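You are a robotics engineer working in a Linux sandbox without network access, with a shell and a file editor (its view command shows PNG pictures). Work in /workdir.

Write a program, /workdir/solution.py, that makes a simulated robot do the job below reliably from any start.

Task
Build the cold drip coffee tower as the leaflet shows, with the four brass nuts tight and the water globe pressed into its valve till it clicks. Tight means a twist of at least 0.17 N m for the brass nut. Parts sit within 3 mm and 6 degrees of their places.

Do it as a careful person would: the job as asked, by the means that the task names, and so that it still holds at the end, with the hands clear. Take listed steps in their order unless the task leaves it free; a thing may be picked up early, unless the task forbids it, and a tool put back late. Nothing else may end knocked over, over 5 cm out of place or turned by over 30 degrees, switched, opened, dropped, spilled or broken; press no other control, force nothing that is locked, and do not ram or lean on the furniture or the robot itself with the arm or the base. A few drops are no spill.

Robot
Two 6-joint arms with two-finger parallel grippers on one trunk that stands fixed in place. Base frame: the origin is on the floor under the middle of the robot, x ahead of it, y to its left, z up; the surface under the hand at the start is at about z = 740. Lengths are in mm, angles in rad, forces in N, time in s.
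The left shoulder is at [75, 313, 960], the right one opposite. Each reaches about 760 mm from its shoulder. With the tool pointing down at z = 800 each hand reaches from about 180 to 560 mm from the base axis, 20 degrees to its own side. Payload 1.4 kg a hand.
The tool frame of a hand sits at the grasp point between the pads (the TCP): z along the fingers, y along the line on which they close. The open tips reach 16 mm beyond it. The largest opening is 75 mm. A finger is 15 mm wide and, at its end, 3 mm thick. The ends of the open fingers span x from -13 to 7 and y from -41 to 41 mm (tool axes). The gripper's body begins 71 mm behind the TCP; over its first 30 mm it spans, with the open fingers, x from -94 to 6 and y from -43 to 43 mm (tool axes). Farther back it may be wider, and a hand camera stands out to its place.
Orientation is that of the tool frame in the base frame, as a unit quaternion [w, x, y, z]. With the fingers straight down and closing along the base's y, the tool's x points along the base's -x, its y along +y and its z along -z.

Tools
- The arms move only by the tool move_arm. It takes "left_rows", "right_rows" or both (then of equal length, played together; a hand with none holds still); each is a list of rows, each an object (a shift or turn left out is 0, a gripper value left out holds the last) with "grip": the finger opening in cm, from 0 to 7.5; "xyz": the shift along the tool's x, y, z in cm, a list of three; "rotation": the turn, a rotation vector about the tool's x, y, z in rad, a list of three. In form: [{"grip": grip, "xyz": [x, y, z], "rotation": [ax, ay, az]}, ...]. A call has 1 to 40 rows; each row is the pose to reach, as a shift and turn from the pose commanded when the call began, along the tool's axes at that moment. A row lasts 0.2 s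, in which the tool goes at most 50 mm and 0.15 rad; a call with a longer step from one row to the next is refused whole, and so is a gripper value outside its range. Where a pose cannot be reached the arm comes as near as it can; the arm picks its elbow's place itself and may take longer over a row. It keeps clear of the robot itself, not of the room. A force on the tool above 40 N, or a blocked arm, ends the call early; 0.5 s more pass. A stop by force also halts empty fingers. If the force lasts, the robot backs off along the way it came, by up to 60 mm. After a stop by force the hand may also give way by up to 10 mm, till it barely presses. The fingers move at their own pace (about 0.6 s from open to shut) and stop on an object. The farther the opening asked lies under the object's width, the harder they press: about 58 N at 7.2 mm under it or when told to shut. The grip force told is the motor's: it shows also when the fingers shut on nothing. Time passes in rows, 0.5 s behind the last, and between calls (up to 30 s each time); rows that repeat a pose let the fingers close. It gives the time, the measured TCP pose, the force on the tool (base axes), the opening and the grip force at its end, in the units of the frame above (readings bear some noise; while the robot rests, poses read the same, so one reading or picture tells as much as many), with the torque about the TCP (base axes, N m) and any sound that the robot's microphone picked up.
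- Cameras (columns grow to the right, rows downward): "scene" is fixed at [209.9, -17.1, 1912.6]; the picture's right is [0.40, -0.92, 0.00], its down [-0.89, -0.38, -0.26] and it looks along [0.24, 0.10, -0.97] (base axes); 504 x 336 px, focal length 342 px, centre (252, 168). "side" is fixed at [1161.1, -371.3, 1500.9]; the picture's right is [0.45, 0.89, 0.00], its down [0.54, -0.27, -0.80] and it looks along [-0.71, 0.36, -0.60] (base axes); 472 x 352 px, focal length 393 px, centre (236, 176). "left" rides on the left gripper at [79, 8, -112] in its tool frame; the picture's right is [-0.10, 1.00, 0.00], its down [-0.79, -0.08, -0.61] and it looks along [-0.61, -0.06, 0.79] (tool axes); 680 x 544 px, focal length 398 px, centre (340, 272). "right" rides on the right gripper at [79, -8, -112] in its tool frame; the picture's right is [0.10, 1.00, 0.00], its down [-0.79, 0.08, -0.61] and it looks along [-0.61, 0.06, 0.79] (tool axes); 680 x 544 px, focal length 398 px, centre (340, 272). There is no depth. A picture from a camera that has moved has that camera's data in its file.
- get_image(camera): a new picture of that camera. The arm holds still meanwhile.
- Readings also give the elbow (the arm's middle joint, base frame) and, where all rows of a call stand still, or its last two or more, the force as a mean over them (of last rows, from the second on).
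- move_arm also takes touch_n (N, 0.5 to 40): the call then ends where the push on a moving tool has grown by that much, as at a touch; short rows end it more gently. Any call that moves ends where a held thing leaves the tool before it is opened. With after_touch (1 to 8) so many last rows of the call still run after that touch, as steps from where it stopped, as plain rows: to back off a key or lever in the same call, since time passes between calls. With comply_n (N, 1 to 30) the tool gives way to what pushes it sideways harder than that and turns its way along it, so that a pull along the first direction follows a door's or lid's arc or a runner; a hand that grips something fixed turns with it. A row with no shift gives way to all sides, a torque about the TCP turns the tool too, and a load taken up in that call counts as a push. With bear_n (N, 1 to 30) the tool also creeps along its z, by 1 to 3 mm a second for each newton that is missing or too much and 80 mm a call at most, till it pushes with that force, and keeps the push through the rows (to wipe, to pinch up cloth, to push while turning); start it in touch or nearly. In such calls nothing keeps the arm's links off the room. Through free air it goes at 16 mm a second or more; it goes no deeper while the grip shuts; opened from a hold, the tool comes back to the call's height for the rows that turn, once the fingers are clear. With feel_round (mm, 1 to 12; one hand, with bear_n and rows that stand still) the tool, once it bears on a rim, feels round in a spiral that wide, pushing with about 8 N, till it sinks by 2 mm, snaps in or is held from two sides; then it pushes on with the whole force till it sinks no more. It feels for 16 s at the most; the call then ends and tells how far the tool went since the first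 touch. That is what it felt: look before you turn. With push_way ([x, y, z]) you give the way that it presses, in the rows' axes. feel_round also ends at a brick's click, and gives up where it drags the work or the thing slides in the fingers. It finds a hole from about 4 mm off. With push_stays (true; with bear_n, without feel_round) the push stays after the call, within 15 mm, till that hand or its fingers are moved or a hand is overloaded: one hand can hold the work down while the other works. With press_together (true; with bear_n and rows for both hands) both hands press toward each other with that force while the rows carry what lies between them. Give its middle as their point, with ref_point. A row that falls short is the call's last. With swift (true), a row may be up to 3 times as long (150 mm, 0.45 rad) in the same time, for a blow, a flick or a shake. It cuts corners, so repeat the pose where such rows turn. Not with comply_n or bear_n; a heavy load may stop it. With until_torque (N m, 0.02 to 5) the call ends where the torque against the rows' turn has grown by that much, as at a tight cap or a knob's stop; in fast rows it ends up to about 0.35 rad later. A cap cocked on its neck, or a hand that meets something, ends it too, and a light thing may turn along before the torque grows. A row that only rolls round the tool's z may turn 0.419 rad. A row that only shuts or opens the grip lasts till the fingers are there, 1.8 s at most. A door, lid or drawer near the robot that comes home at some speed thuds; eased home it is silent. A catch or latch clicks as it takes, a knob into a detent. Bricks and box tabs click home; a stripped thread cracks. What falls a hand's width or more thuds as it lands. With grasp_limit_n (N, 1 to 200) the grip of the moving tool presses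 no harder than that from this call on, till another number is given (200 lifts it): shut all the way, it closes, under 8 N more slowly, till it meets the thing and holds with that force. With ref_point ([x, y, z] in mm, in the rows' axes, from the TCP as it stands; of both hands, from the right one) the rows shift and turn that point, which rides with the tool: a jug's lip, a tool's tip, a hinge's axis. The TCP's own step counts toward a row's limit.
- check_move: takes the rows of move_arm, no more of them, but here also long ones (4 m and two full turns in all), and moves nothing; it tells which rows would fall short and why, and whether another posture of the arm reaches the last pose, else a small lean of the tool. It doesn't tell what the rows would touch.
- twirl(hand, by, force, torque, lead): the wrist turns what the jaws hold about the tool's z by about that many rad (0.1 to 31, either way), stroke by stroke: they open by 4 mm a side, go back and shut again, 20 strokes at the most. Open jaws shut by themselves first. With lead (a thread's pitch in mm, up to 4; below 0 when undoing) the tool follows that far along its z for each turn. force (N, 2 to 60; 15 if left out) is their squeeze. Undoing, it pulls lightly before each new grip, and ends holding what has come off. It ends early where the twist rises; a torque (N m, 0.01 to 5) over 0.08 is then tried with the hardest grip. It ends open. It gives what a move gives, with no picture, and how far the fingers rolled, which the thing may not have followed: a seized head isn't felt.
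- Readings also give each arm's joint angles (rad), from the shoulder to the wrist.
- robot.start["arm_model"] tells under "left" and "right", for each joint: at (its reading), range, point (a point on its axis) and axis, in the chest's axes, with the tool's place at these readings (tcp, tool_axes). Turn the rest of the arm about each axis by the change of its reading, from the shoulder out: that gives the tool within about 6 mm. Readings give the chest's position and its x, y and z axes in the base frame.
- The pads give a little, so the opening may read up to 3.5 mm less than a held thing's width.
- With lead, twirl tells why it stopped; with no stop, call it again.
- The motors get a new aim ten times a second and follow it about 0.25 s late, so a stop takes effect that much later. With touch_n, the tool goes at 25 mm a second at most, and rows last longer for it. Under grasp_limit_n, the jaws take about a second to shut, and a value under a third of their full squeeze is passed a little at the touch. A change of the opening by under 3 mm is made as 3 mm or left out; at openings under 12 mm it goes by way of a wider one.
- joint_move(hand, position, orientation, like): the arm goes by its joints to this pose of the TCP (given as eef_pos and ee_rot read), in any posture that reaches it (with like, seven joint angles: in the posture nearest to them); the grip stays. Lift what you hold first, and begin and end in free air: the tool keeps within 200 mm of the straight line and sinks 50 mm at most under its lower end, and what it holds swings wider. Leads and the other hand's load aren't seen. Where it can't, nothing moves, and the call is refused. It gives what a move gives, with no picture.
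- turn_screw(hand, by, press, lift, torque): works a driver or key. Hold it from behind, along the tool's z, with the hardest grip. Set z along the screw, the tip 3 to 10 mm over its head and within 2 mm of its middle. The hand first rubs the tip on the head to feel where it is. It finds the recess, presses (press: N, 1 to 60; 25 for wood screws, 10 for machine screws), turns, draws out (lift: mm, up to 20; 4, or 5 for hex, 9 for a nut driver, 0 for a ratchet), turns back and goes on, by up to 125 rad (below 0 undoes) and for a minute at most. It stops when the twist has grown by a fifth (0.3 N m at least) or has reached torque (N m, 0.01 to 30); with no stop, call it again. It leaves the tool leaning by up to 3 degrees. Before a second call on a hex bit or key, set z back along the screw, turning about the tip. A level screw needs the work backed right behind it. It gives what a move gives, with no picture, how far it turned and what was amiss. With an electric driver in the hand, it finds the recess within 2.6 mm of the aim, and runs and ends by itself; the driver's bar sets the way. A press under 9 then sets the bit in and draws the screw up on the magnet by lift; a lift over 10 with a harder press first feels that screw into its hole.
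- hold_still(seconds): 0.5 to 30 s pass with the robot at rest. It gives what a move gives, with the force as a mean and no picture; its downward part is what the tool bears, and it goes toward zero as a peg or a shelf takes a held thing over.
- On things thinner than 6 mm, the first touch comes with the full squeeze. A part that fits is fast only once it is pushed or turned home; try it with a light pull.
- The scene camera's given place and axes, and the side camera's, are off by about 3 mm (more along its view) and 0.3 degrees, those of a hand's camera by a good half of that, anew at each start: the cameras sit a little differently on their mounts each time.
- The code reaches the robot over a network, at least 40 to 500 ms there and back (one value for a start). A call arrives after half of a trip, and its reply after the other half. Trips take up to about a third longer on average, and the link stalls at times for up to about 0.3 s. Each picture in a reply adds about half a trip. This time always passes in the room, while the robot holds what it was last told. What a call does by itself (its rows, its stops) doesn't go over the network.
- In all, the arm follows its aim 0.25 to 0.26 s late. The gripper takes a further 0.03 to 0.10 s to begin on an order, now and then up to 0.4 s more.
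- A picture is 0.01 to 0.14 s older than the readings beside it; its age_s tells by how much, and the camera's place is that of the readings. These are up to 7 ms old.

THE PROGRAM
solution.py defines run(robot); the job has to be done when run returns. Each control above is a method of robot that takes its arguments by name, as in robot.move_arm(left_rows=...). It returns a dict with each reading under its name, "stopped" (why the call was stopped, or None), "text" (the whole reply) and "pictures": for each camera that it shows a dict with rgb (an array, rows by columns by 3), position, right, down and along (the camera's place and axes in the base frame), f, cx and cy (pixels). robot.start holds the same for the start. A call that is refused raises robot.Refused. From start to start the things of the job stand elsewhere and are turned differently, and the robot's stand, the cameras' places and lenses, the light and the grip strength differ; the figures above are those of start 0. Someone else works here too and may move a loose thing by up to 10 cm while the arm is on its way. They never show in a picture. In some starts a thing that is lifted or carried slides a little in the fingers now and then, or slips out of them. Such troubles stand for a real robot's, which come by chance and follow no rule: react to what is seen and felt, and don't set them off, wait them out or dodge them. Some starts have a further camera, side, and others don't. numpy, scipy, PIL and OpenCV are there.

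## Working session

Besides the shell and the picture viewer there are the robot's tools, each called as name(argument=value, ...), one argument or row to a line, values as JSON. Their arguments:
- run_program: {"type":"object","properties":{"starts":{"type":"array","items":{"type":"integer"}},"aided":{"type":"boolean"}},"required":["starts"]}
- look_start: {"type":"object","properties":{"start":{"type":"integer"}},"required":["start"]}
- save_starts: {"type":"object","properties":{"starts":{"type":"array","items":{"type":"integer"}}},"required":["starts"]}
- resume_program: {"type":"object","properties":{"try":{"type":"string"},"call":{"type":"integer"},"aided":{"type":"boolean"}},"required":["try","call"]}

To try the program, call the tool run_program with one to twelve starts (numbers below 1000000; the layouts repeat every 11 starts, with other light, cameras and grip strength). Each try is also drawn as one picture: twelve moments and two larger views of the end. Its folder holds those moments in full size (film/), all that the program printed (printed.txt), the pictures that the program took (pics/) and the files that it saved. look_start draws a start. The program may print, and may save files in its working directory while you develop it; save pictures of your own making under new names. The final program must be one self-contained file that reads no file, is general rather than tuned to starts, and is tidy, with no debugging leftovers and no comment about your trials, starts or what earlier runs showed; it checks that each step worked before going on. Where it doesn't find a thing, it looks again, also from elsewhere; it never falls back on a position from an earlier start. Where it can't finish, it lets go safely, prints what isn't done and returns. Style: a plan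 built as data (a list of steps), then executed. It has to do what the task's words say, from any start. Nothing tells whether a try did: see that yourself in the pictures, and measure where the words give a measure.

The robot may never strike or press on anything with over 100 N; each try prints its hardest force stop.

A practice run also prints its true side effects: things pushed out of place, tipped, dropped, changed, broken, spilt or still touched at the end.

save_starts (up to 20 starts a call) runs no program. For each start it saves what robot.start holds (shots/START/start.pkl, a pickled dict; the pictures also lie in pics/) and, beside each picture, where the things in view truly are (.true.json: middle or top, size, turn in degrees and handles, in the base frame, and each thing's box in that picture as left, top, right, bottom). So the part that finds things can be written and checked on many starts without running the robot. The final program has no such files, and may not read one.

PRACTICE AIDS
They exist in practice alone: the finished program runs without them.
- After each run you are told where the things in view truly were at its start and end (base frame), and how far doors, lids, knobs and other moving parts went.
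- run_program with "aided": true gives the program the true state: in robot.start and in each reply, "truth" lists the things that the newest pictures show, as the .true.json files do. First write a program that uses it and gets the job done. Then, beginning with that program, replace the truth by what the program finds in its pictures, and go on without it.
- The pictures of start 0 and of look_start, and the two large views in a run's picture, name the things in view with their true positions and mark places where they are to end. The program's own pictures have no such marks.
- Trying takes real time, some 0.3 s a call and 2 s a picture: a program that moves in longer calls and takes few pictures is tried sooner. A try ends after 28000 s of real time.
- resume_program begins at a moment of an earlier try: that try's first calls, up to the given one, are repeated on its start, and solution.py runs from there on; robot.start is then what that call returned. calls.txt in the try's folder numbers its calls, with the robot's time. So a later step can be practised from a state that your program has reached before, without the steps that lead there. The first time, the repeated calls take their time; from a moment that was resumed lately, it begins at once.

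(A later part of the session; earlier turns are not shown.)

```bash
cd /workdir && cat src/f_*.py src/g_*.py
```

```text
# ---------------------------------------------------------------------------------- the arms

def clearances(points, obstacles):
    """For each row of points, a lower bound of its distance from the obstacles, up to 60 mm."""
    size = min(points.shape[1], 24)
    groups = points[:, np.minimum(np.arange(-(-points.shape[1] // size) * size), points.shape[1] - 1)].reshape(-1, size, 3)
    middles = groups.mean(1)
    spans = np.linalg.norm(groups - middles[:, None], axis=2).max(1)
    balls = np.array([np.r_[apply(T, solid.middle), solid.radius] for solid, T in obstacles]).reshape(-1, 4)
    near = cdist(balls[:, :3], middles) < balls[:, 3:] + spans + 60
    least = np.full(len(groups), 60.0)
    for k in np.flatnonzero(near.any(1)):
        solid, back, which = obstacles[k][0], inv(obstacles[k][1]), np.flatnonzero(near[k])
        which = which[solid.distance(apply(back, middles[which])) < spans[which] + least[which]]
        least[which] = np.minimum(least[which], solid.distance(apply(back, groups[which])).min(1))
    return least.reshape(len(points), -1).min(1)


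def solids(pieces):
    return [(solid, T) for shape, T in pieces for solid in shape.solids]


def between(A, B, share):
    return pose(A[:3, :3] @ exp(share * log(inv(A) @ B))[:3, :3], A[:3, 3] + share * (B[:3, 3] - A[:3, 3]))


class Arm:
    """Moves one arm. Poses are true ones; joint vectors are readings, which lie off the command under load."""

    FRICTION = np.array([4.4, 12.0, 9.0, 8.0, 6.8, 6.8]) / 1000
    STIFFNESS = np.array([80.0, 80, 80, 10, 10, 10]) * 1000
    LEVER = np.array([450.0, 450, 400, 300, 220, 150])
    MARGIN = 28.0

    def __init__(self, world, side):
        self.world, self.side, self.model = world, side, ArmModel(world.belief, side)
        self.camera = Body(world.belief, side, None, self.model, mount(side), [1.2] * 3 + [0.003] * 3)
        self.fingers, self.palm, self.wrist = {s: finger_shape(s) for s in (1, -1)}, palm_shape(side), wrist_shape()
        self.links = link_shape((0, 0, 0), (0, 0, UPPER_ARM)), link_shape((-30, 0, 0), FOREARM)
        self.held, self.command, self.in_step, self.parked, self.bias = None, None, False, False, np.zeros(6)

    def read(self, reply):
        q = np.delete(reply[self.side + "_joint angles"], 2)
        tcp, S = forward(self.side, q)[:3, 3], screws(self.side, q)
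        J = S[:3] + np.cross(S[3:].T, tcp).T
        self.model.moved_to(q + J.T @ np.linalg.solve(J @ J.T + 1e5 * np.eye(3), reply[self.side + "_eef_pos"] - tcp))
        self.opening, self.force = reply[self.side + "_gripper_width"], np.array(reply[self.side + "_ft_force"])
        self.torque = np.array(reply[self.side + "_torque"])

    @property
    def q(self):
        return self.model.q

    def pose(self):
        return self.model.pose()

    def pieces(self, q=None, opening=None):
        """The shapes of the arm, from the shoulder out, with their poses."""
        F, half = self.model.frames(q), (self.opening if opening is None else opening) / 2
        return [(self.links[0], F[1]), (self.links[1], F[2]), (self.wrist, F[3]), (self.palm, F[6])] + \
               [(finger, F[6] @ at(0, s * half, 0)) for s, finger in self.fingers.items()]

    def clearance(self, qs, obstacles, opening=None, load=None, which=np.s_[1:]):
        """How far pieces of the arm and its load (a shape and its pose in the tool frame) stay from the obstacles."""
        rows = []
        for q in qs:
            pieces = self.pieces(q, opening)
            pieces = pieces[which] + ([(load[0], pieces[3][1] @ load[1])] if load else [])
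            rows.append(np.vstack([apply(T, shape.skin()) for shape, T in pieces]))
        return clearances(np.array(rows), obstacles)

    def length(self, steps):
        """About how far the hand goes with these changes of the joints."""
        return np.linalg.norm(steps * self.LEVER, axis=-1)

    def detours(self, ends, spread, rng):
        """Random postures over and beside the way between two, the nearest first. A load stays over the table."""
        tools = [forward(self.side, q) for q in ends]
        near, far = self.world.edge + 35 if self.held else 200, max(T[0, 3] for T in tools) + 30
        wide = max(480, *(abs(T[1, 3]) for T in tools)) + 1
        poses = [shifted(T, spread * (rng.uniform(0, 240) * UP - rng.uniform(0, 160) * unit(T[:3, 2] * (1, 1, 0))))
                 for T in tools * 8]
        for share in np.clip(rng.uniform(-0.3, 1.3, 50), 0, 1):
            T = forward(self.side, ends[0] + (ends[1] - ends[0]) * share)
            T = shifted(T, spread * rng.uniform((-200, -130, -30), (40, 130, 240)))
            poses.append(T @ exp(spread * np.r_[0, 0, 0, 0, rng.uniform(-0.5, 0.3), 0]))
        solutions = [inverse(self.side, T) for T in poses if near < T[0, 3] < far and abs(T[1, 3]) < wide]
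        return sorted((q for q, room in solutions if room > 0.06), key=lambda q: self.length(q - ends).sum())

    def route(self, goal, rounds):
        """Waypoints from here to the goal that keep clear of everything; None if none are found."""
        obstacles, load = self.world.obstacles(self), self.held and (self.held.shape, self.held.T)
        ends = np.array([self.q, goal])
        slack = self.clearance(ends, obstacles, load=load) - 3

        def clear(a, b):
            qs = np.linspace(a, b, int(self.length(b - a) / 18) + 4)
            away = self.length(qs[:, None] - ends)
            needed = np.minimum((slack + 0.1 * np.maximum(away - 100, 0.3 * away)).min(1), self.MARGIN)
            return all((self.clearance(qs[k::4], obstacles, load=load) >= needed[k::4]).all() for k in (2, 0, 1, 3))

        def shortened(way):
            skip = next((k for k in range(len(way) - 1, 1, -1) if clear(way[0], way[k])), 1)
            return way if len(way) < 3 else way[:1] + shortened(way[skip:])

        if clear(*ends):
            return list(ends)
        trees, rng = ([[ends[0]]], [[ends[1]]]), np.random.default_rng(0)
        for spread in (0.4, 0.7, 1, 1, 1.3, 1.6)[:rounds]:
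            for q in self.detours(ends, spread, rng):
                if self.clearance([q], obstacles, load=load)[0] > self.MARGIN:
                    nearest = [sorted(tree, key=lambda way: self.length(way[-1] - q))[:2] for tree in trees]
                    ways = [next((way + [q] for way in near if clear(way[-1], q)), None) for near in nearest]
                    if all(ways):
                        return shortened(ways[0] + ways[1][-2::-1])
                    for tree, way in zip(trees, ways):
                        tree += [way] if way else []
        return None

    def send(self, commands, grip=None, **options):
        """Plays joint commands as rows, one for each (more where a step is too long), with one opening or one each."""
        steps, last, pace = [], self.command, 3 if options.get("swift") else 1
        for q, opening in zip(commands, np.broadcast_to(grip, len(commands))):
            step = log(inv(forward(self.side, last)) @ forward(self.side, q))
            n = int(max(np.linalg.norm(step[:3]) / 44, np.linalg.norm(step[3:]) / 0.135) / pace) + 1
            steps += [(k, opening) for k in np.linspace(last, q, n + 1)[1:]]
            last = q
        for first in range(0, len(steps), 40):
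            back, rows = inv(forward(self.side, self.command)), []
            for self.command, opening in steps[first:first + 40]:
                x = log(back @ forward(self.side, self.command))
                rows.append({"xyz": (x[:3] / 10).tolist(), "rotation": x[3:].tolist()})
                if opening is not None:
                    rows[-1]["grip"] = float(np.clip(opening, 0, 75)) / 10
            reply = self.world.call("move_arm", **{self.side + "_rows": rows}, **options)
            if reply["stopped"] or "out of reach" in reply["text"]:
                note("STOP", self.side, reply["stopped"], self.opening, self.force, reply.get("heard"))
                self.command, self.in_step = self.q, False
                break
        if self.held and self.opening < self.held.kind.width - 6:
            part, self.held = self.held, None
            part.put(None, at(*part.middle()[:2], TABLE, yaw_of(part.pose())), ON_TABLE)
            part.doubted = True
            raise Trouble(f"the {part.name} slipped from the fingers")
        return reply

    def synchronise(self):
        """After a stop the robot's own command is unknown; this sets it to where the arm stands."""
        if not self.in_step:
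            self.command, T = self.q, forward(self.side, self.q)
            with contextlib.suppress(self.world.robot.Refused):
                self.world.call("joint_move", hand=self.side, position=T[:3, 3].tolist(), like=np.insert(self.q, 2, 0).tolist(),
                                orientation=np.roll(Rotation.from_matrix(T[:3, :3]).as_quat(), 1).tolist())
            self.in_step = True

    def holding(self, q, push=(0, 0, 0), twist=0.0):
        """The command that holds the joints at q, with the load, while the load or the fingertips push and twist."""
        point, weight = (self.held.T[:3, 3], self.held.kind.weight) if self.held else (TIPS, 0)
        return q + self.bias + self.give(q, point, weight * UP + push, twist)

    def give(self, q, point, force, twist=0.0):
        """How far the joints lag when a point of the tool exerts a force and a twist about the vertical."""
        true = q + self.model.joint_errors(q)
        moment = np.cross(apply(forward(self.side, true), point), force) + twist * UP
        return screws(self.side, true).T @ np.r_[force, moment] / self.STIFFNESS

    def leading(self, start, qs, push=(0, 0, 0), twist=0.0):
        """Commands that lead the joints through these readings, going beyond them by what the friction takes."""
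        trail, commands = start, []
        for q in qs:
            trail = np.clip(trail, q - 0.002, q + 0.002)
            commands.append(self.holding(q, push, twist) + self.FRICTION * (q - trail) / 0.002)
        return commands + commands[-1:]

    def follow(self, qs, push=(0, 0, 0), **options):
        start = self.q
        reply = self.send(self.leading(start, qs, push), **options)
        if not np.any(push) and not reply["stopped"]:
            self.bias += 0.2 * np.clip(qs[-1] - self.q, -0.01, 0.01) * (np.abs(qs[-1] - start) > 0.02)
        return reply

    def shake(self, T, push=(0, 0, 0), twist=0.0):
        """Rocks the joints, less and less, so that their friction lets them come to rest at a pose."""
        command, rock = self.holding(self.reach(T), push, twist), self.FRICTION * (1, 1, -1, -1, -1, 1)
        self.send([command] + [command + rock * size * (-1) ** k for k, size in enumerate(np.linspace(2.1, 1, 8))] + [command])

    def settle(self, T, point, within=0.7):
        """Brings a point of the tool to its place in free air as exactly as the joints allow."""
        for _ in range(3):
            self.shake(T)
            miss = apply(self.pose(), point) - apply(T, point)
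            if np.linalg.norm(miss * (1, 1, 0.4)) < within:
                return
            self.bias += 0.6 * np.clip(self.reach(T) - self.q, -0.02, 0.02)

    def reach(self, T):
        q, room = self.model.solve(T)
        if room < 0.02:
            raise Trouble(f"a place is beyond the {self.side} arm")
        return q

    def travel(self, T, **options):
        """Goes to a pose through free air; the other arm makes way if it has to."""
        goal, other, way = self.reach(T), self.world.other(self), None
        if not other.parked and self.clearance([goal], solids(other.pieces()))[0] > 50:
            way = self.route(goal, 2)
        if way is None:
            other.park()
        self.ride(way or self.route(goal, 6), **options)

    def park(self):
        """Takes an empty hand to the side, out of the other arm's way and out of the scene camera's view."""
        if not (self.parked or self.held):
            s = SIDE[self.side]
            self.ride(self.route(self.reach(hand_pose((215, -s * 500, 1020), -s * 0.9, 0.35)), 6))
            self.parked = True

    def ride(self, way, **options):
        if way is None:
            raise Trouble(f"no clear way for the {self.side} arm")
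        self.synchronise()
        self.parked, qs = False, []
        for a, b in zip(way, way[1:]):
            n = int(self.length(b - a) / 45) + 3
            qs += [a + (b - a) * (1 - np.cos(np.pi * k / n)) / 2 for k in range(1, n + 1)]
        if self.follow(qs, **options)["stopped"]:
            raise Trouble(f"the {self.side} arm was stopped on its way")

    def line(self, *poses, step=12.0, **options):
        """Moves the tool along straight lines, by so many mm a row."""
        qs, A = [], self.pose()
        for B in poses:
            x = log(inv(A) @ B)
            n = int(max(np.linalg.norm(x[:3]), 150 * np.linalg.norm(x[3:])) / step) + 1
            qs += [self.reach(between(A, B, k / n)) for k in range(1, n + 1)]
            A = B
        return self.follow(qs, **options)

    def rise(self, height, **options):
        self.synchronise()
        return self.line(shifted(self.pose(), height * UP), **options)

    def back_off(self):
        """After a mishap, renews the hold on a load, or else frees the fingers from whatever they are at."""
        if self.held:
            self.grip(0)
        elif self.clearance([self.q], self.world.obstacles(self), which=np.s_[4:])[0] < 12:
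            self.grip(self.opening + 12)
            self.rise(25, step=6)

    def grip(self, opening):
        """Moves the fingers while the joints are at ease."""
        self.synchronise()
        return self.send([self.holding(self.q)] * 3, grip=opening)


# ---------------------------------------------------------------------------------- the room

# Spreads of a shift and a turn.
ON_TABLE = np.array([9, 9, 0.15, 0.001, 0.001, 0.06])
FALLEN = np.array([9, 9, 0.7, 0.02, 0.02, 0.22])
LEANING = np.array([9, 9, 7, 0.1, 0.1, 0.06])
NUDGED = np.array([0.7, 0.7, 0, 0, 0, 0.005])
SEATED = np.array([0.5, 0.5, 0.4, 0.004, 0.004, 0.01])
ASKEW = np.array([3, 3, 5, 0.05, 0.05, 0.05])
IN_RACK = np.array([0.5, 0.5, 0.2, 0.006, 0.006, 0.02])
IN_HAND = np.array([0.8, 0.4, 0.8, 0.008, 0.02, 0.008])
SLID = np.array([0.8, 0.8, 1.6, 0.022, 0.022, 0.008])
FLOOR = np.diag(np.square([0.12, 0.12, 0.12, 0.001, 0.001, 0.001]))


class World:
    """The robot, its cameras and the things on the table."""

    def __init__(self, robot):
        self.robot, self.belief, self.parts, self.mishaps = robot, Belief(), [], 0
        self.arms = {side: Arm(self, side) for side in SIDE}
        self.views = {name: View(picture) for name, picture in robot.start["pictures"].items()}
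        self.cameras = {name: self.arms[name].camera if name in SIDE else
                        Body(self.belief, name, None, None, view.place, [3, 3, 5] + [0.005] * 3)
                        for name, view in self.views.items()}
        self.table = Solid(box((-200, 1500), (-1200, 1200), (TABLE - 300, TABLE)))
        self.furniture = [self.table, Solid(box((-100, 115), (-420, 420), (TABLE, 1010)))]
        self.edge = None
        for arm in self.arms.values():
            arm.read(robot.start)

    def call(self, name, **arguments):
        reply = getattr(self.robot, name)(**arguments)
        for arm in self.arms.values() if "left_eef_pos" in reply else ():
            arm.read(reply)
        return reply

    def add(self, name, carrier, T, sigma):
        self.parts.append(Part(self.belief, name, carrier, T, sigma))
        return self.parts[-1]

    def all(self, *names):
        return [part for part in self.parts if part.name in names]

    def other(self, arm):
        return next(other for other in self.arms.values() if other is not arm)

    def loaded_arm(self):
        return next((arm for arm in self.arms.values() if arm.held), None)

    def park(self):
        for arm in sorted(self.arms.values(), key=lambda arm: -arm.pose()[2, 3]):
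            arm.park()

    def obstacles(self, arm=None, but=()):
        """Solids with their poses; with an arm, those that it could hit, the other arm among them."""
        pieces = [(part.shape, part.pose()) for part in self.parts if part not in but and not (arm and part is arm.held)]
        pieces += self.other(arm).pieces() if arm else []
        return [(solid, np.eye(4)) for solid in self.furniture if solid not in but] + solids(pieces)

    def screens(self, camera, part, arms=None):
        """What may hide a part from a camera at this pose; arms, if given, are their pieces."""
        pieces = [(other.shape, other.pose()) for other in self.parts if other is not part]
        pieces += arms or [piece for arm in self.arms.values() for piece in arm.pieces()]
        back = inv(camera)
        middle = apply(back, part.middle())
        size = np.linalg.norm(part.points() - part.middle(), axis=1).max() + 40
        screens = [(solid, back @ T) for solid, T in solids(pieces) if solid.opaque]
        points = np.array([apply(T, solid.middle) for solid, T in screens])
        shares = np.clip(points @ middle / (middle @ middle), 0, 1)
        apart = np.linalg.norm(points - np.outer(shares, middle), axis=1) - shares * size
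        return [screen for screen, gap in zip(screens, apart) if gap < screen[0].radius]

    def in_sight(self, name, part, camera=None, arms=None):
        """The points along a part's edges that a camera should see."""
        camera = self.cameras[name].pose() if camera is None else camera
        edges = self.views[name].visible(part.shape, inv(camera) @ part.pose(), self.screens(camera, part, arms))
        return apply(part.pose(), edges[:, :3])

    def picture(self, name):
        self.views[name] = View(self.call("get_image", camera=name)["pictures"][name], self.views[name])

    def seek(self, name, part):
        """Looks for a part in a camera's last picture. Returns the fit, if any, and how it depends on the filter's state."""
        camera, W = self.cameras[name], part.pose()
        H = adjoint(inv(W)) @ (part.jacobian() - camera.jacobian())
        screens = self.screens(camera.pose(), part)
        fit = self.views[name].search(part.shape, inv(camera.pose()) @ W, H @ self.belief.P @ H.T + FLOOR, screens)
        report(self.views[name], camera, part, fit, screens)
        return (fit if fit and fit.score >= part.kind.least and fit.surprise < 40 else None), H

    def observe(self, name, part, least=0.0):
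        """Looks for a part in a camera's last picture and lets the filter learn from it. Returns whether it was found."""
        fit, H = self.seek(name, part)
        if not fit or fit.score < least:
            return False
        ray = fit.points.mean(0) - inv(fit.X)[:3, 3]
        size = np.sqrt(np.linalg.eigvalsh(np.cov(fit.points.T))[1] + 1)
        depth = np.r_[ray * np.linalg.norm(ray) / self.views[name].f * 0.15 / size, 0, 0, 0]
        share = min(1.0, 60 / len(fit.points))
        self.belief.update(H, fit.info * share, fit.pull * share, FLOOR + np.outer(depth, depth))
        return True

    def look(self, name, *wanted):
        """Takes a picture, gets its bearings from the large things in it, and returns the parts that it found."""
        self.picture(name)
        marks = [part for part in self.parts if part.kind.landmark and part not in wanted
                 and not part.root().doubted and not part.doubted and not isinstance(part.carrier, ArmModel)]
        marks = sorted(((len(self.in_sight(name, part)), part) for part in marks), key=lambda mark: -mark[0])
        return [part for count, part in marks[:5] if count > 60 and self.observe(name, part, 0.52)] + \
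               [part for part in wanted if self.observe(name, part)]

    def likeliest(self, name, part, guesses):
        """Tries rival guesses at a part's place on a camera's last picture, and returns them bettered, the best first.

        A guess is its score so far, a carrier, a pose on it, and that pose's spread.
        """
        before, tried = (part.carrier, part.T, self.belief.P.copy()), []
        for score, carrier, T, sigma in guesses:
            part.put(carrier, T, sigma)
            fit = self.seek(name, part)[0]
            if fit:
                score, T = score + fit.score - 0.004 * fit.surprise, T @ exp(self.belief.P[part.span, part.span] @ fit.tug)
            tried.append((score, carrier, T, sigma))
        part.carrier, part.T, self.belief.P = before
        return sorted(tried, key=lambda guess: -guess[0])
```

```bash
cd /workdir && cat src/h_*.py src/j_*.py
```

```text
# ---------------------------------------------------------------------------- finding things

LOOSE = ["base", "pillar rack", "glass rack", "shelf", "shelf", "carafe", "lid", "filter", "nut", "nut", "nut", "nut"]
RACKS = {"pillar rack": [(name, (x, y, 19)) for name, y in (("dark pillar", -25), ("pale pillar", 25)) for x in SLOTS],
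         "glass rack": [("cup", (-85, 0, 40)), ("valve", (-5, 0, 40)), ("globe", (80, 0, 40))]}


def apart(a, b):
    """The level distance between two points."""
    return np.linalg.norm(a[:2] - b[:2])


def worth(world, arm, q, groups, point, radius):
    """How well a hand's camera sees each of these groups of parts around a point, with the joints at q."""
    camera, arms = arm.model.pose(q) @ arm.camera.T, world.other(arm).pieces() + arm.pieces(q)
    seen = [sum(np.sum(cdist([point], world.in_sight(arm.side, part, camera, arms)) < radius) for part in group)
            for group in groups]
    return np.prod(np.add(seen, 1.0) ** (1 / max(len(seen), 1))) / max(np.linalg.norm(camera[:3, 3] - point), 200)


def face(world, arm, groups, point, radius=200, avoid=(), anew=False):
    """Brings a hand's camera to where it sees groups of parts around a point well. Returns whether there is such a place."""
    obstacles, lens = world.obstacles(arm) + list(avoid), world.views[arm.side]
    radial = np.arctan2(*(point - shoulder(arm.side))[1::-1])
    rng, choices = np.random.default_rng(world.mishaps), []
    for k in range(1200):
        T = hand_pose((0, 0, 0), radial + rng.uniform(-0.9, 0.9), rng.uniform(0, 1.3))
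        ray = unit(np.r_[(rng.uniform((140, 70), (540, 200)) - lens.centre) / lens.f, 1])
        T = shifted(T, point - apply(T @ arm.camera.T, ray * rng.uniform(220, 400)))
        q, room = arm.model.solve(T)
        if room > 0.15 and T[0, 3] > 200 and arm.length(q - arm.q) > 120 * anew and arm.clearance([q], obstacles)[0] > 52:
            choices.append((worth(world, arm, q, groups, point, radius) / (1 + np.linalg.norm(q - arm.q) / 6), k, T))
            if len(choices) == 25:
                break
    stay = not anew and arm.clearance([arm.q], obstacles)[0] > 35
    if choices and not (stay and worth(world, arm, arm.q, groups, point, radius) > 0.8 * max(choices)[0]):
        arm.travel(max(choices)[2])
    return bool(choices)


def nearest_arm(world, point):
    """The nearer arm of those that are free."""
    return min(world.arms.values(), key=lambda arm: (arm.held is not None, apart(point, shoulder(arm.side))))


def lookouts(world, near):
    """Takes pictures of the table, from above and then with the hands around a place, and yields each camera's name."""
    world.park()
    for name in sorted(set(world.cameras) - set(SIDE)):
        world.picture(name)
        yield name
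    for spot in sorted(box((380, 580), (-420, -140, 140, 420), (TABLE,)), key=lambda spot: apart(spot, near)):
        arm = nearest_arm(world, spot)
        if face(world, arm, [], spot, anew=True):
            world.look(arm.side)
            yield arm.side


def candidates(world, camera, shape, but=(), tops=()):
    """Places on the table, or on these tops, where a shape's colours show and no known thing is: the best first."""
    view, eye = world.views[camera], world.cameras[camera].pose()
    found = view.sweep(shape, eye, (570, 0), (310, 580))
    for top in tops:
        slab, W = top.shape.solids[0], top.pose()
        found += [(merit, T) for merit, T in view.sweep(shape, eye, W[:2, 3], (125, 125), apply(W, slab.hull.points)[:, 2].max())
                  if slab.distance(apply(inv(W), T[:3, 3] - 3 * UP)) < 0]
    taken = world.obstacles(but=[*but, *world.furniture])
    return [T for _, T in sorted(found, key=lambda place: -place[0]) if clearances(apply(T, [[8 * UP]]), taken)[0] > 5]


def rests(part, T):
    """Guesses at how a part lies at a place: in one of its rests, or else leaning on something."""
    shape, guesses = part.shape, []
    for lean in part.kind.rests:
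        tipped = 0 < lean < np.pi
        for yaw in np.arange(0, 2 * np.pi, np.pi if shape.period else np.pi / 4) if tipped else [0]:
            guesses.append((-0.12 * (lean > 0), None, T @ at(0, 0, 0, yaw) @ shape.lying(lean), FALLEN if tipped else ON_TABLE))
    return guesses + [(-0.25, None, shifted(T, 8 * UP), LEANING) for _, _, T, _ in guesses[:2] if shape.period]


def places(world, part):
    """Goes looking for a missed part, and yields rival guesses for each place where it may be."""
    last, middle, stack = part.pose(), part.middle(), [other for other in world.parts if other.root() is part]
    tops = world.all("shelf", "base", *RACKS) if part.name == "nut" else []
    for carrier, T in [(part.carrier, part.T)] if part.carrier else [part.home, part.bound]:
        if carrier and apart((carrier.pose() @ T)[:3, 3], middle) < 30:
            yield [(0, carrier, T, ASKEW)]
    for count, camera in enumerate(lookouts(world, middle)):
        found = candidates(world, camera, part.shape, [part, *stack], tops) if part.shape.paints else []
        for T in sorted(found[:6], key=lambda T: apart(T[:3, 3], middle))[:3]:
            turn = yaw_of(inv(last) @ T)
            yield rests(part, T @ at(0, 0, 0, wrap(turn, part.shape.period) - turn) if stack[1:] else T)
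        if count == 0 and not part.carrier:
            yield [(0, None, last, ON_TABLE)] + rests(part, at(*middle[:2], TABLE, yaw_of(last)))


def confirm(world, part, guesses):
    """Looks at a place from two sides and takes the best of the guesses at how a part is there. Returns whether it holds."""
    part.put(*guesses[0][1:])
    arm = nearest_arm(world, part.middle())
    for anew in (False, True):
        if face(world, arm, [[part]], part.middle(), anew=anew):
            world.look(arm.side)
            guesses = world.likeliest(arm.side, part, guesses)[:8]
            part.put(*guesses[0][1:])
    note("confirm", part.name, part.middle(), np.degrees(lean_of(part.pose())), [round(float(g[0]), 2) for g in guesses[:4]])
    part.doubted = guesses[0][0] < 1.6 * part.kind.least
    if not part.doubted:
        world.observe(arm.side, part)
    return not part.doubted


def refind(world, part):
    last = part.carrier, part.T, ASKEW if part.carrier else ON_TABLE
    for guesses in places(world, part):
        if confirm(world, part, guesses):
            part.fitted &= part.carrier is last[0]
            return
        part.put(*last)
    raise Trouble(f"the {part.name} is nowhere to be seen")


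def take_stock(world):
    """Follows up the things that are missed, or that the scene camera shows to have been moved on the table."""
    for arm in world.arms.values():
        arm.back_off()
    world.park()
    world.picture("scene")
    for part in world.parts:
        if part.carrier is None and part.kind.holds and part.shape.paints:
            found = candidates(world, "scene", part.shape, [part])
            part.doubted |= 18 < min((apart(T[:3, 3], part.middle()) for T in found), default=0) < 130
    for part in world.parts:
        if part.doubted:
            refind(world, part)


def survey(world):
    """Finds everything on the table."""
    unknown = Solid(box((280, 1000), (-600, 600), (TABLE, TABLE + 175)))
    world.furniture[2:] = [unknown]
    missing = list((Counter(LOOSE) - Counter(part.name for part in world.parts)).elements())
    for camera in lookouts(world, SITE):
        for name in list(missing):
            for T in candidates(world, camera, KINDS[name].shape)[:1]:
                part = world.add(name, None, T, ON_TABLE)
                for rider, spot in RACKS.get(name, ()):
                    world.add(rider, part, at(*spot), IN_RACK)
                world.observe(camera, part)
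                part.loosen(ON_TABLE * (0.7 if name in RACKS else 0.2))
                missing.remove(name)
        if not missing:
            break
    else:
        raise Trouble(f"a {missing[0]} is nowhere to be seen")
    world.edge = world.views["scene"].table_edge(world.cameras["scene"].pose())
    behind = max(shelf.points()[:, 0].max() for shelf in world.all("shelf")) + 15
    leaflet = np.vstack([box((behind, 1100), (80, 600), (TABLE,)), box((behind + 90, 1100), (80, 600), (1050,))])
    world.furniture[2:] = [Solid(leaflet)]


def calibrate(world):
    """Lets each hand learn its errors from a few views."""
    for side, names in (("left", ("base", "pillar rack", "shelf")), ("right", ("base", "glass rack", "lid"))):
        arm = world.arms[side]
        for name in names:
            mark = world.all(name)[0]
            face(world, arm, [[mark]], mark.middle())
            small = [part for part in world.parts if not part.kind.landmark and len(world.in_sight(side, part)) > 30]
            mark.doubted |= mark not in world.look(side, *small)
        arm.park()
    take_stock(world)


# ------------------------------------------------------------- bringing the base within reach

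SITE, SITE_YAW = np.array([412.0, 0.0, TABLE]), -1.05
GYRATION = 75.0


def facing(base):
    """The base's pose with its long axis to the robot's right, as the leaflet has it."""
    return base.pose() @ at(0, 0, 0, np.pi * (base.pose()[1, 0] > 0))


def towed(T, pin, end):
    """The poses that the base goes through when a point of it is pulled straight to a place."""
    poses, way = [T], end - apply(T, pin)
    n = int(np.linalg.norm(way) / 12) + 1
    for _ in range(n):
        x, y, _ = T[:3, :3] @ pin
        R = rz((x * way[1] - y * way[0]) / n / (GYRATION ** 2 + pin @ pin)) @ T[:3, :3]
        T = pose(R, apply(T, pin) + way / n - R @ pin)
        poses.append(T)
    return poses


def pinches(corner):
    """Tool poses in the base's frame with one fingertip in a corner hole and the other on a side next to it."""
    x, y, _ = corner
    for tilt, heading in itertools.product(np.radians((30, 37, 44, 51)), np.arange(4) * np.pi / 2):
        wall = (x, np.sign(y) * 56.3) if abs(np.cos(heading)) > 0.5 else (np.sign(x) * 81.3, y)
        tip = at(*wall, 22.6 - 5.5 * np.sin(2 * tilt), heading) @ at(-5.5 * np.cos(2 * tilt), 0, 0)
        yield tip @ hand_pose((0, 0, 0), 0, tilt) @ at(-7, 0, -16)


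def choose_pinch(world, corner, track, obstacles):
    """The cost, arm and tool pose that suit a tow best."""
    best = np.inf, None, None
    for arm, grip in itertools.product(world.arms.values(), pinches(corner)):
        cost = 0.0
        for T in (track[0], track[-1], track[len(track) // 2]):
            cost += strain(arm, T @ grip, 30, 19, obstacles, best[0] - cost) if cost < best[0] else np.inf
        best = (cost, arm, grip) if cost < best[0] else best
    return best


def plan_tow(world, base):
    """Up to two pulls, each a corner and the base's track, that bring the base nearest to the site. Nuts are ignored."""
    start, skin = facing(base), base.shape.skin()[::3]
    plans = [[]]
    for offset, (first, second) in itertools.product(box(range(0, 120, 14), range(-56, 70, 14), (0,)), itertools.permutations(CORNERS[1::2])):
        site = at(*SITE + offset, SITE_YAW)
        whole = towed(start, first, apply(site, first))
        plans.append([(first, whole)])
        plans += [[(first, whole[:k + 1]), (second, towed(whole[k], second, apply(site, second)))] for k in range(2, len(whole), 3)]

    def cost(plan):
        end = plan[-1][1][-1] if plan else start
        return np.linalg.norm(end[:3, 3] - SITE) / 12 + abs(yaw_of(end) - SITE_YAW) / 0.2 + 2 * len(plan)

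    obstacles = world.obstacles(but=[base, *world.all("nut")])
    things = world.obstacles(but=[base, world.table, *world.all("nut")])
    for plan in sorted(plans, key=cost):
        points = np.array([apply(T, skin) for T in [start] + [T for _, track in plan for T in track]])
        room = clearances(points, things)
        free = points[-1, :, 0].min() > world.edge - 15 and room[-1] > 18 and room.min() > min(room[0] - 4, 8)
        if not plan or (free and all(choose_pinch(world, *pull, obstacles)[0] < np.inf for pull in plan)):
            return plan


def tow(world, base, corner, track):
    """Takes the base by the wall of a corner hole and pulls it, letting it swing in behind."""
    cost, arm, grip = choose_pinch(world, corner, track, world.obstacles(but=[base]))
    if cost == np.inf:
        raise Trouble("the base is out of reach")
    note("drag", arm.side, cost, np.degrees(np.arccos(-grip[2, 2])), grip[:3, 3], track[-1][:2, 3], np.degrees(yaw_of(track[-1])))
    pin = apply(grip, (7, 0, 16)) * (1, 1, 0)
    end = apply(track[-1], pin)
    arm.travel(shifted(facing(base) @ grip, 35 * UP), grip=18.5)
    base.loosen(NUDGED)
    if base not in world.look(arm.side, base):
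        raise base.missed()
    arm.line(shifted(facing(base) @ grip, 11 * UP), step=5)
    world.look(arm.side, base)
    arm.settle(shifted(facing(base) @ grip, 11 * UP), TIPS, 1.0)
    arm.line(facing(base) @ grip, step=2.5)
    arm.shake(facing(base) @ grip, -3 * UP)
    arm.send([arm.command] * 3, grip=0)
    note("pinch", arm.opening, (arm.pose() - facing(base) @ grip)[:3, 3])
    force, held, left = 5.0, 8 < arm.opening < 14, [np.inf] * 3
    for _ in range(len(track) + 3):
        way = end - apply(facing(base), pin)
        left.append(np.linalg.norm(way))
        if not held or left[-1] < 7 or left[-1] > left[-4] - 5:
            break
        poses, in_hand = [T @ grip for T in towed(facing(base), pin, end)[1:3]], inv(arm.pose()) @ base.pose()
        arm.line(*poses, step=5, push=force * unit(way) - 3 * UP)
        lag = poses[-1][:3, 3] - arm.pose()[:3, 3]
        force, held = np.clip(force + 0.2 * lag @ unit(way), 2, 14), arm.opening > 8
        if held:
            T = arm.pose() @ in_hand
            base.put(None, at(*T[:2, 3], TABLE, yaw_of(T)), [3, 3, 0.15, 0.001, 0.001, 0.05])
            held = base in world.look(arm.side, base) and (arm.pose() - base.pose() @ grip)[2, 3] < 7
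            note("slip", force, arm.opening, (arm.pose() - facing(base) @ grip)[:3, 3], facing(base)[:2, 3], np.degrees(yaw_of(facing(base))))
    arm.grip(18.5)
    arm.rise(35, step=6)
    base.loosen(4 * NUDGED)
    if base not in world.look(arm.side, base):
        raise base.missed()
    note("base at", base.pose()[:3, 3], np.degrees(yaw_of(facing(base))))


def bring_base(world):
    """Pulls the base to where the hands can reach the top of the tower."""
    base, arm = world.all("base")[0], world.loaded_arm()
    if arm:
        put_down(world, arm, *arm.held.home)
        take_stock(world)
    for _ in range(6):
        plan, start = plan_tow(world, base), base.middle()
        if not plan:
            break
        lane = solids((base.shape, T) for _, track in plan for T in track)
        for nut in sorted(world.all("nut"), key=lambda nut: nut.middle()[0]):
            if clearances(np.array([[nut.middle()]]), lane)[0] < 35:
                set_aside(world, nut, lane=lane)
        tow(world, base, *plan[0])
        if apart(base.middle(), start) < 8 and apart(base.middle(), SITE) < 45:
            break
    base.turn_about(facing(base))
    return base
```

```bash
cd /workdir && cat src/i_*.py
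```

```text
# ------------------------------------------------------------------- picking up and putting down

def turns(shape):
    """The turns about its axis that leave a shape as it was."""
    return [at(0, 0, 0, a) for a in np.arange(0, 2 * np.pi - 1e-3, shape.period or np.pi / 12)]


def headroom(part, W, grip):
    """How far a hand must rise from its grip on a part at a pose, be it to clear the part or to unseat it."""
    return max(apply(W, part.shape.skin())[:, 2].max() - (W @ grip)[2, 3] + 20, part.kind.entry + 14)


def strain(arm, T, lift, opening, obstacles, bound=np.inf):
    """How hard it is for a hand to come straight down to a pose; infinite where it can't, or beyond the bound."""
    qs, rooms = zip(*(arm.model.solve(shifted(T, height * UP)) for height in (4, lift / 2, lift)))
    cost = 0.08 / max(min(rooms), 1e-3) + 0.4 * (qs[0][4] - np.pi / 2) ** 2 + 0.15 * qs[0][5] ** 2
    if min(rooms) < 0.07 or cost > bound:
        return np.inf
    fingers = arm.clearance(qs[:2], obstacles, opening, which=np.s_[4:]).min()
    rest = arm.clearance(qs, obstacles, which=np.s_[1:4]).min()
    return cost + max(3 / fingers - 0.6, 0) + max(8 / rest - 0.3, 0) if fingers > 2 and rest > 5 else np.inf


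def easiest(arm, part, W, grip, obstacles, pressing=False):
    """The least strain of a grip on a part at a pose, and the like turn of the part that has it.

    For pressing, the wrist should give little.
    """
    symmetries, lift = turns(part.shape), headroom(part, W, grip)
    best, solutions = (np.inf, 0), [inverse(arm.side, W @ turn @ grip) for turn in symmetries]
    for k in sorted(range(len(solutions)), key=lambda k: -solutions[k][1]):
        (q, room), T = solutions[k], W @ symmetries[k] @ grip
        if room > 0 and abs(T[2, 1]) < 0.45:
            extra = 5 * abs(T[2, 1]) + (np.abs(arm.give(q, TIPS, 120 * UP)).max() if pressing else 0)
            best = min(best, (extra + strain(arm, T, lift, part.kind.opening, obstacles, best[0] - extra), k))
    return best[0], symmetries[best[1]]


def choose_grip(world, part, start, seat):
    """The cost, arm and tool pose (in the part's frame) that best suit a part both at its start and at its seat."""
    kind, obstacles, best = part.kind, world.obstacles(but=[part]), (np.inf, None, None)
    for (point, tip, heading, cost), arm, tilt in itertools.product(kind.holds, world.arms.values(), kind.tilts):
        grip = hand_pose(point, heading, np.radians(tilt)) @ at(*-tip)
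        cost += 0.005 * abs(tilt) + 0.4 * sum(side == arm.side and np.allclose(G[2], grip[2]) for side, G in part.tried)
        for W, pressing in ((seat, kind.snaps), (start, False)):
            more, turn = easiest(arm, part, W, grip, obstacles, pressing) if cost < best[0] else (np.inf, None)
            cost += more
        best = (cost, arm, turn @ grip) if cost < best[0] else best
    return best


def pick(world, arm, part, grip):
    kind, lift = part.kind, headroom(part, part.pose(), grip)
    note("fit", part.name, arm.side, 0.0, np.degrees(np.arccos(-grip[2, 2])), grip[:3, 3])
    part.tried.append((arm.side, grip))
    arm.travel(shifted(part.pose() @ grip, lift * UP), grip=kind.opening)
    part.loosen(NUDGED)
    if part not in world.look(arm.side, part):
        raise part.missed()
    arm.line(shifted(part.pose() @ grip, 18 * UP), step=7)
    world.look(arm.side, part)
    arm.line(part.pose() @ grip, step=4)
    miss = log(inv(part.pose() @ grip) @ arm.pose())
    note("pick miss", miss[:3], np.degrees(miss[3:]))
    if np.linalg.norm(miss[:3]) > 1.2:
        arm.settle(part.pose() @ grip, TIPS, 1.0)
    arm.grip(0)
    miss = log(inv(part.pose() @ grip) @ arm.pose())
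    note("closed", arm.opening, miss[:3], np.degrees(miss[3:]))
    if not -5 < arm.opening - kind.width < 3:
        arm.grip(kind.opening)
        arm.rise(lift)
        raise part.missed()
    grip, part.home = grip @ exp(miss * (1, 0, 1, 0, 1, 0)), (part.carrier, part.T)
    part.put(arm.model, inv(grip), IN_HAND, grip)
    arm.held = part
    arm.rise(min(lift, kind.entry + 26), step=4)
    note("lifted", arm.opening, arm.force)


def slides(arm):
    """Guesses at the held part's pose: as it was, or slid down. A shelf is held off its middle, so it tips instead."""
    part = arm.held
    if part.name == "shelf":
        side = np.sign(inv(part.T)[1, 3])
        poses = [part.T @ pose(rx(side * a), (0, side * 60, 0)) @ at(0, -side * 60, 0) for a in np.arange(0, 0.22, 0.05)]
    else:
        poses = [shifted(part.T, -way * arm.pose()[2, :3]) for way in range(0, 28, 4)]
    return [(-0.05 * (k > 0), arm.model, T, SLID) for k, T in enumerate(poses)]


def watch(world, arm, guides, both=True):
    """Looks at the held part and the parts that guide it, with its own hand's camera and with the other's. Returns what is seen."""
    part = arm.held
    seen = world.look(arm.side, *guides)
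    score, *guess = world.likeliest(arm.side, part, slides(arm))[0]
    change = log(inv(part.T) @ guess[1])
    if score > 0 and (np.linalg.norm(change[:3]) > 3 or np.linalg.norm(change[3:]) > 0.05):
        note("SLID", part.name, score, change[:3], np.degrees(change[3:]), arm.opening)
        part.put(*guess)
    part.loosen(0.3 * IN_HAND, inv(part.T))
    seen += [part] * world.observe(arm.side, part)
    return seen + (world.look(world.other(arm).side, *guides, part) if guides and both else [])


def placed(support, seat):
    return support.pose() @ seat if support else seat


class Approach:
    """Brings the part that an arm holds to a seat on a support (None: in the room)."""

    def __init__(self, world, arm, support, seat):
        self.world, self.arm, self.support, self.seat, self.part, self.kind = world, arm, support, seat, arm.held, arm.held.kind
        self.part.bound, skin = (support, seat), self.part.shape.skin()
        self.foot, self.radius = skin[:, 2].min() * UP, 45 + np.linalg.norm(skin[:, :2], axis=1).max()
        self.mouth = apply(placed(support, seat), self.foot + self.kind.entry * UP)
        self.guides = [other for other in world.parts if support and other.root() is support.root()
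                       and cdist([self.mouth], other.points()).min() < self.radius - 25]

    def goal(self, height=0.0):
        """The tool's pose with the part so high over its seat."""
        T = placed(self.support, self.seat) @ inv(self.part.T)
        return shifted(T, height * UP - self.kind.lead * min(height / self.kind.entry, 1) * unit(T[:3, 2] * (1, 1, 0)))

    def miss(self, height=0.0):
        """How far the part's foot is from where it should be at that height."""
        foot = apply(self.part.T, self.foot)
        return apply(self.arm.pose(), foot) - apply(self.goal(height), foot)

    def orient(self):
        """Chooses the easiest of the like ways in which the part fits. Returns whether there is any."""
        cost, turn = easiest(self.arm, self.part, placed(self.support, self.seat), inv(self.part.T),
                             self.world.obstacles(but=[self.part]), self.kind.snaps)
        self.part.turn_about(self.part.pose() @ inv(turn))
        return cost < np.inf

    def align(self):
        """Holds the part just over the place where it enters."""
        world, arm, part, above = self.world, self.arm, self.part, self.kind.entry + 5
        arm.travel(self.goal(min(headroom(part, placed(self.support, self.seat), inv(part.T)), self.kind.entry + 26)))
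        seen = watch(world, arm, self.guides, both=False)
        if self.guides:
            other = world.other(arm)
            face(world, other, [[part], self.guides], self.mouth, self.radius, solids(arm.pieces(arm.reach(self.goal()))))
            seen += world.look(other.side, *self.guides, part)
            if not any(other.root() is self.support.root() for other in seen):
                raise self.support.root().missed()
        arm.line(self.goal(above), step=4)
        arm.settle(self.goal(above), apply(part.T, self.foot))
        for _ in range(3 if self.guides else 0):
            if part not in watch(world, arm, self.guides):
                raise Trouble(f"the {part.name} can't be made out in the hand")
            off = np.linalg.norm(self.miss(above) * (1, 1, 0.4))
            note("aligned", self.miss(above))
            if off > 1:
                arm.settle(self.goal(above), apply(part.T, self.foot))
            if off < 2.5:
                break

    def lower(self):
        """Lowers the part, first just into its seat and then home, rocking it where it sticks. Returns how far it stays above."""
        arm, kind = self.arm, self.kind
        for height, enough in [(kind.entry - 6, 3)] * (kind.entry > 10) + [(0, 1.2)]:
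            arm.line(self.goal(height), step=2.5)
            for force in kind.push * np.array([0.5, 1, 1, 1.5, 1.5]):
                before = self.miss(height)[2]
                note("gap", self.miss(height), height, arm.force)
                if height and before < enough:
                    break
                arm.shake(self.goal(height + max(before - 2, 0)), -force * UP)
                if self.miss(height)[2] < enough or (force >= kind.push and self.miss(height)[2] > before - 0.4):
                    break
            if self.miss(height)[2] > 4:
                break
        gap = self.miss()[2]
        note("gap", self.miss(), "end", arm.force)
        arm.send([arm.holding(arm.q)] * 2)
        return min(gap, self.miss()[2])

    def release(self):
        arm, part = self.arm, self.part
        part.put(self.support, self.seat, SEATED if self.support else ON_TABLE / 4)
        arm.held = None
        arm.grip(self.kind.opening)
        arm.rise(part.points()[:, 2].max() - arm.pose()[2, 3] + 20, step=6)


def press(arm):
    """Pushes the held part straight down and eases off again, harder each time. Returns whether it clicked."""
    q, start = arm.q, arm.pose()
    for force in range(16, 45, 4):
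        ramp = np.linspace(arm.holding(q), arm.holding(q, -force * UP), force // 4 + 2)
        reply = arm.send([*ramp, ramp[-1], ramp[-1], *ramp[::-1]])
        note("press", force, arm.force, arm.torque, (arm.pose() - start)[:3, 3], np.degrees(log(inv(start) @ arm.pose())[3:]), arm.opening, reply.get("heard"), arm.give(q, TIPS, -force * UP))
        if reply["stopped"]:
            arm.synchronise()
            arm.follow([q])
        if any(sound in reply.get("heard", "") for sound in ("snap", "click")):
            return True
    return False


def seated(part, support, seat):
    miss = log(inv(seat) @ part.T)
    return part.carrier is support and np.linalg.norm(miss[:3]) < 3 and np.linalg.norm(miss[3:]) < 0.09


def place(world, arm, support, seat):
    """Sets the held part into its seat, lets go, and looks whether it is there."""
    way, part, kind = Approach(world, arm, support, seat), arm.held, arm.held.kind
    if not way.orient():
        put_down(world, arm, *part.home)
        raise Trouble(f"the {part.name} can't be set in as it is held")
    way.align()
    slack = min(3, 0.65 * kind.entry)
    home = -2.5 < way.lower() < slack
    if not home:
        part.loosen(SLID)
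        watch(world, arm, way.guides)
        note("not home?", way.miss())
        home = -3 < way.miss()[2] < slack and apart(way.miss(), 0 * UP) < 4
    if not home or kind.snaps and not press(arm):
        arm.rise(kind.entry + 10 - min(way.miss()[2], kind.entry), step=4)
        raise Trouble(f"the {part.name} does not go home")
    part.fitted = kind.snaps
    way.release()
    part.loosen(2.5 * SEATED * (1, 1, 2, 1, 1, 1))
    if part not in world.look(arm.side, part) + world.look(world.other(arm).side, part):
        raise part.missed()
    miss = log(inv(seat) @ part.T)
    note("placed", part.name, miss[:3], np.degrees(miss[3:]))


def put_down(world, arm, carrier, T):
    """Lets go of the held part at a place where it does not have to fit exactly."""
    way = Approach(world, arm, carrier, T)
    note("put down")
    way.orient()
    way.align()
    way.lower()
    way.part.doubted = True
    way.release()


def free_spots(world, part, lane):
    """Bare spots of the table with room for a part, clear of the lane and apart from each other: the nearest ones."""
    camera, xs, ys = world.cameras["scene"].pose(), np.arange(world.edge + 50, 560, 10), np.arange(-540, 540, 10.0)
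    bare = cv2.blur(world.views["scene"].colour_map("table", camera, xs, ys, TABLE), (7, 7)) > 0.6
    spots = np.array([(xs[i], ys[j], TABLE) for i, j in np.argwhere(bare)])
    size, chosen = max(np.ptp(part.shape.skin(), axis=0).max() / 2, 40), []
    room = clearances(spots[:, None] + lathe(size, 5, size / 2, 5, n=12), world.obstacles(but=[part, world.table]) + lane)
    for spot in sorted(spots[room > 15], key=functools.partial(apart, part.middle())):
        chosen += [spot] * all(apart(spot, other) > 20 + 15 * len(chosen) for other in chosen)
    return chosen[:7]


def set_aside(world, part, seat=None, lane=()):
    """Moves a part to a free spot, turning it as near to upright as one grip can, and handy for its seat."""
    spots = free_spots(world, part, list(lane))
    for lean, spare in itertools.product(part.kind.rests[:2], (0, 0.17)):
        choices = []
        for spot, yaw in itertools.product(spots, np.arange(4) * np.pi / 2 if lean else [0]):
            T = at(*spot, yaw)
            cost, arm, grip = choose_grip(world, part, part.pose(), T @ part.shape.lying(lean + spare))
            if cost < np.inf:
                onward = 0 if seat is None else choose_grip(world, part, T @ part.shape.lying(lean), seat)[0]
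                choices.append((cost + min(onward, 6) + apart(spot, part.middle()) / 250, arm, grip, T))
        if choices:
            _, arm, grip, T = min(choices, key=lambda choice: choice[0])
            note("aside", arm.side, T[:3, 3], yaw_of(T), lean, spare)
            pick(world, arm, part, grip)
            part.home = None, T @ part.shape.lying(lean + spare)
            put_down(world, arm, *part.home)
            if not confirm(world, part, rests(part, T)):
                raise part.missed()
            return
    raise Trouble(f"no grip can move the {part.name}")


def fetch(world, parts, seat):
    """Picks up the one of these parts that is easiest to bring to a seat, if need be by way of the table. Returns the arm."""
    for _ in range(4):
        parts = sorted(parts, key=lambda part: apart(part.middle(), seat[:3, 3]) + 300 * lean_of(part.pose()))
        (cost, arm, grip), part = min(((choose_grip(world, part, part.pose(), seat), part) for part in parts[:2]),
                                      key=lambda choice: choice[0][0])
        if cost < np.inf:
            pick(world, arm, part, grip)
            return arm
        set_aside(world, part, seat)
    raise Trouble(f"no grip takes the {part.name} to its place")


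def fit(world, name, support, seat):
    """Brings a part into its seat on the support, going on from wherever a mishap has left it."""
    loose = [part for part in world.all(name) if not part.fitted]
    part = next((part for part in world.all(name) if part.carrier is support and np.linalg.norm((part.T - seat)[:3, 3]) < 40), None)
    if not (part and (part.fitted or seated(part, support, seat) and not part.kind.snaps)):
        arm = world.loaded_arm() or fetch(world, [part] if part else loose, support.pose() @ seat)
        part = arm.held
        place(world, arm, support, seat)
        if not (part.fitted or seated(part, support, seat)):
            raise Trouble(f"the {name} sits askew")
    part.fitted = True
    return part
```

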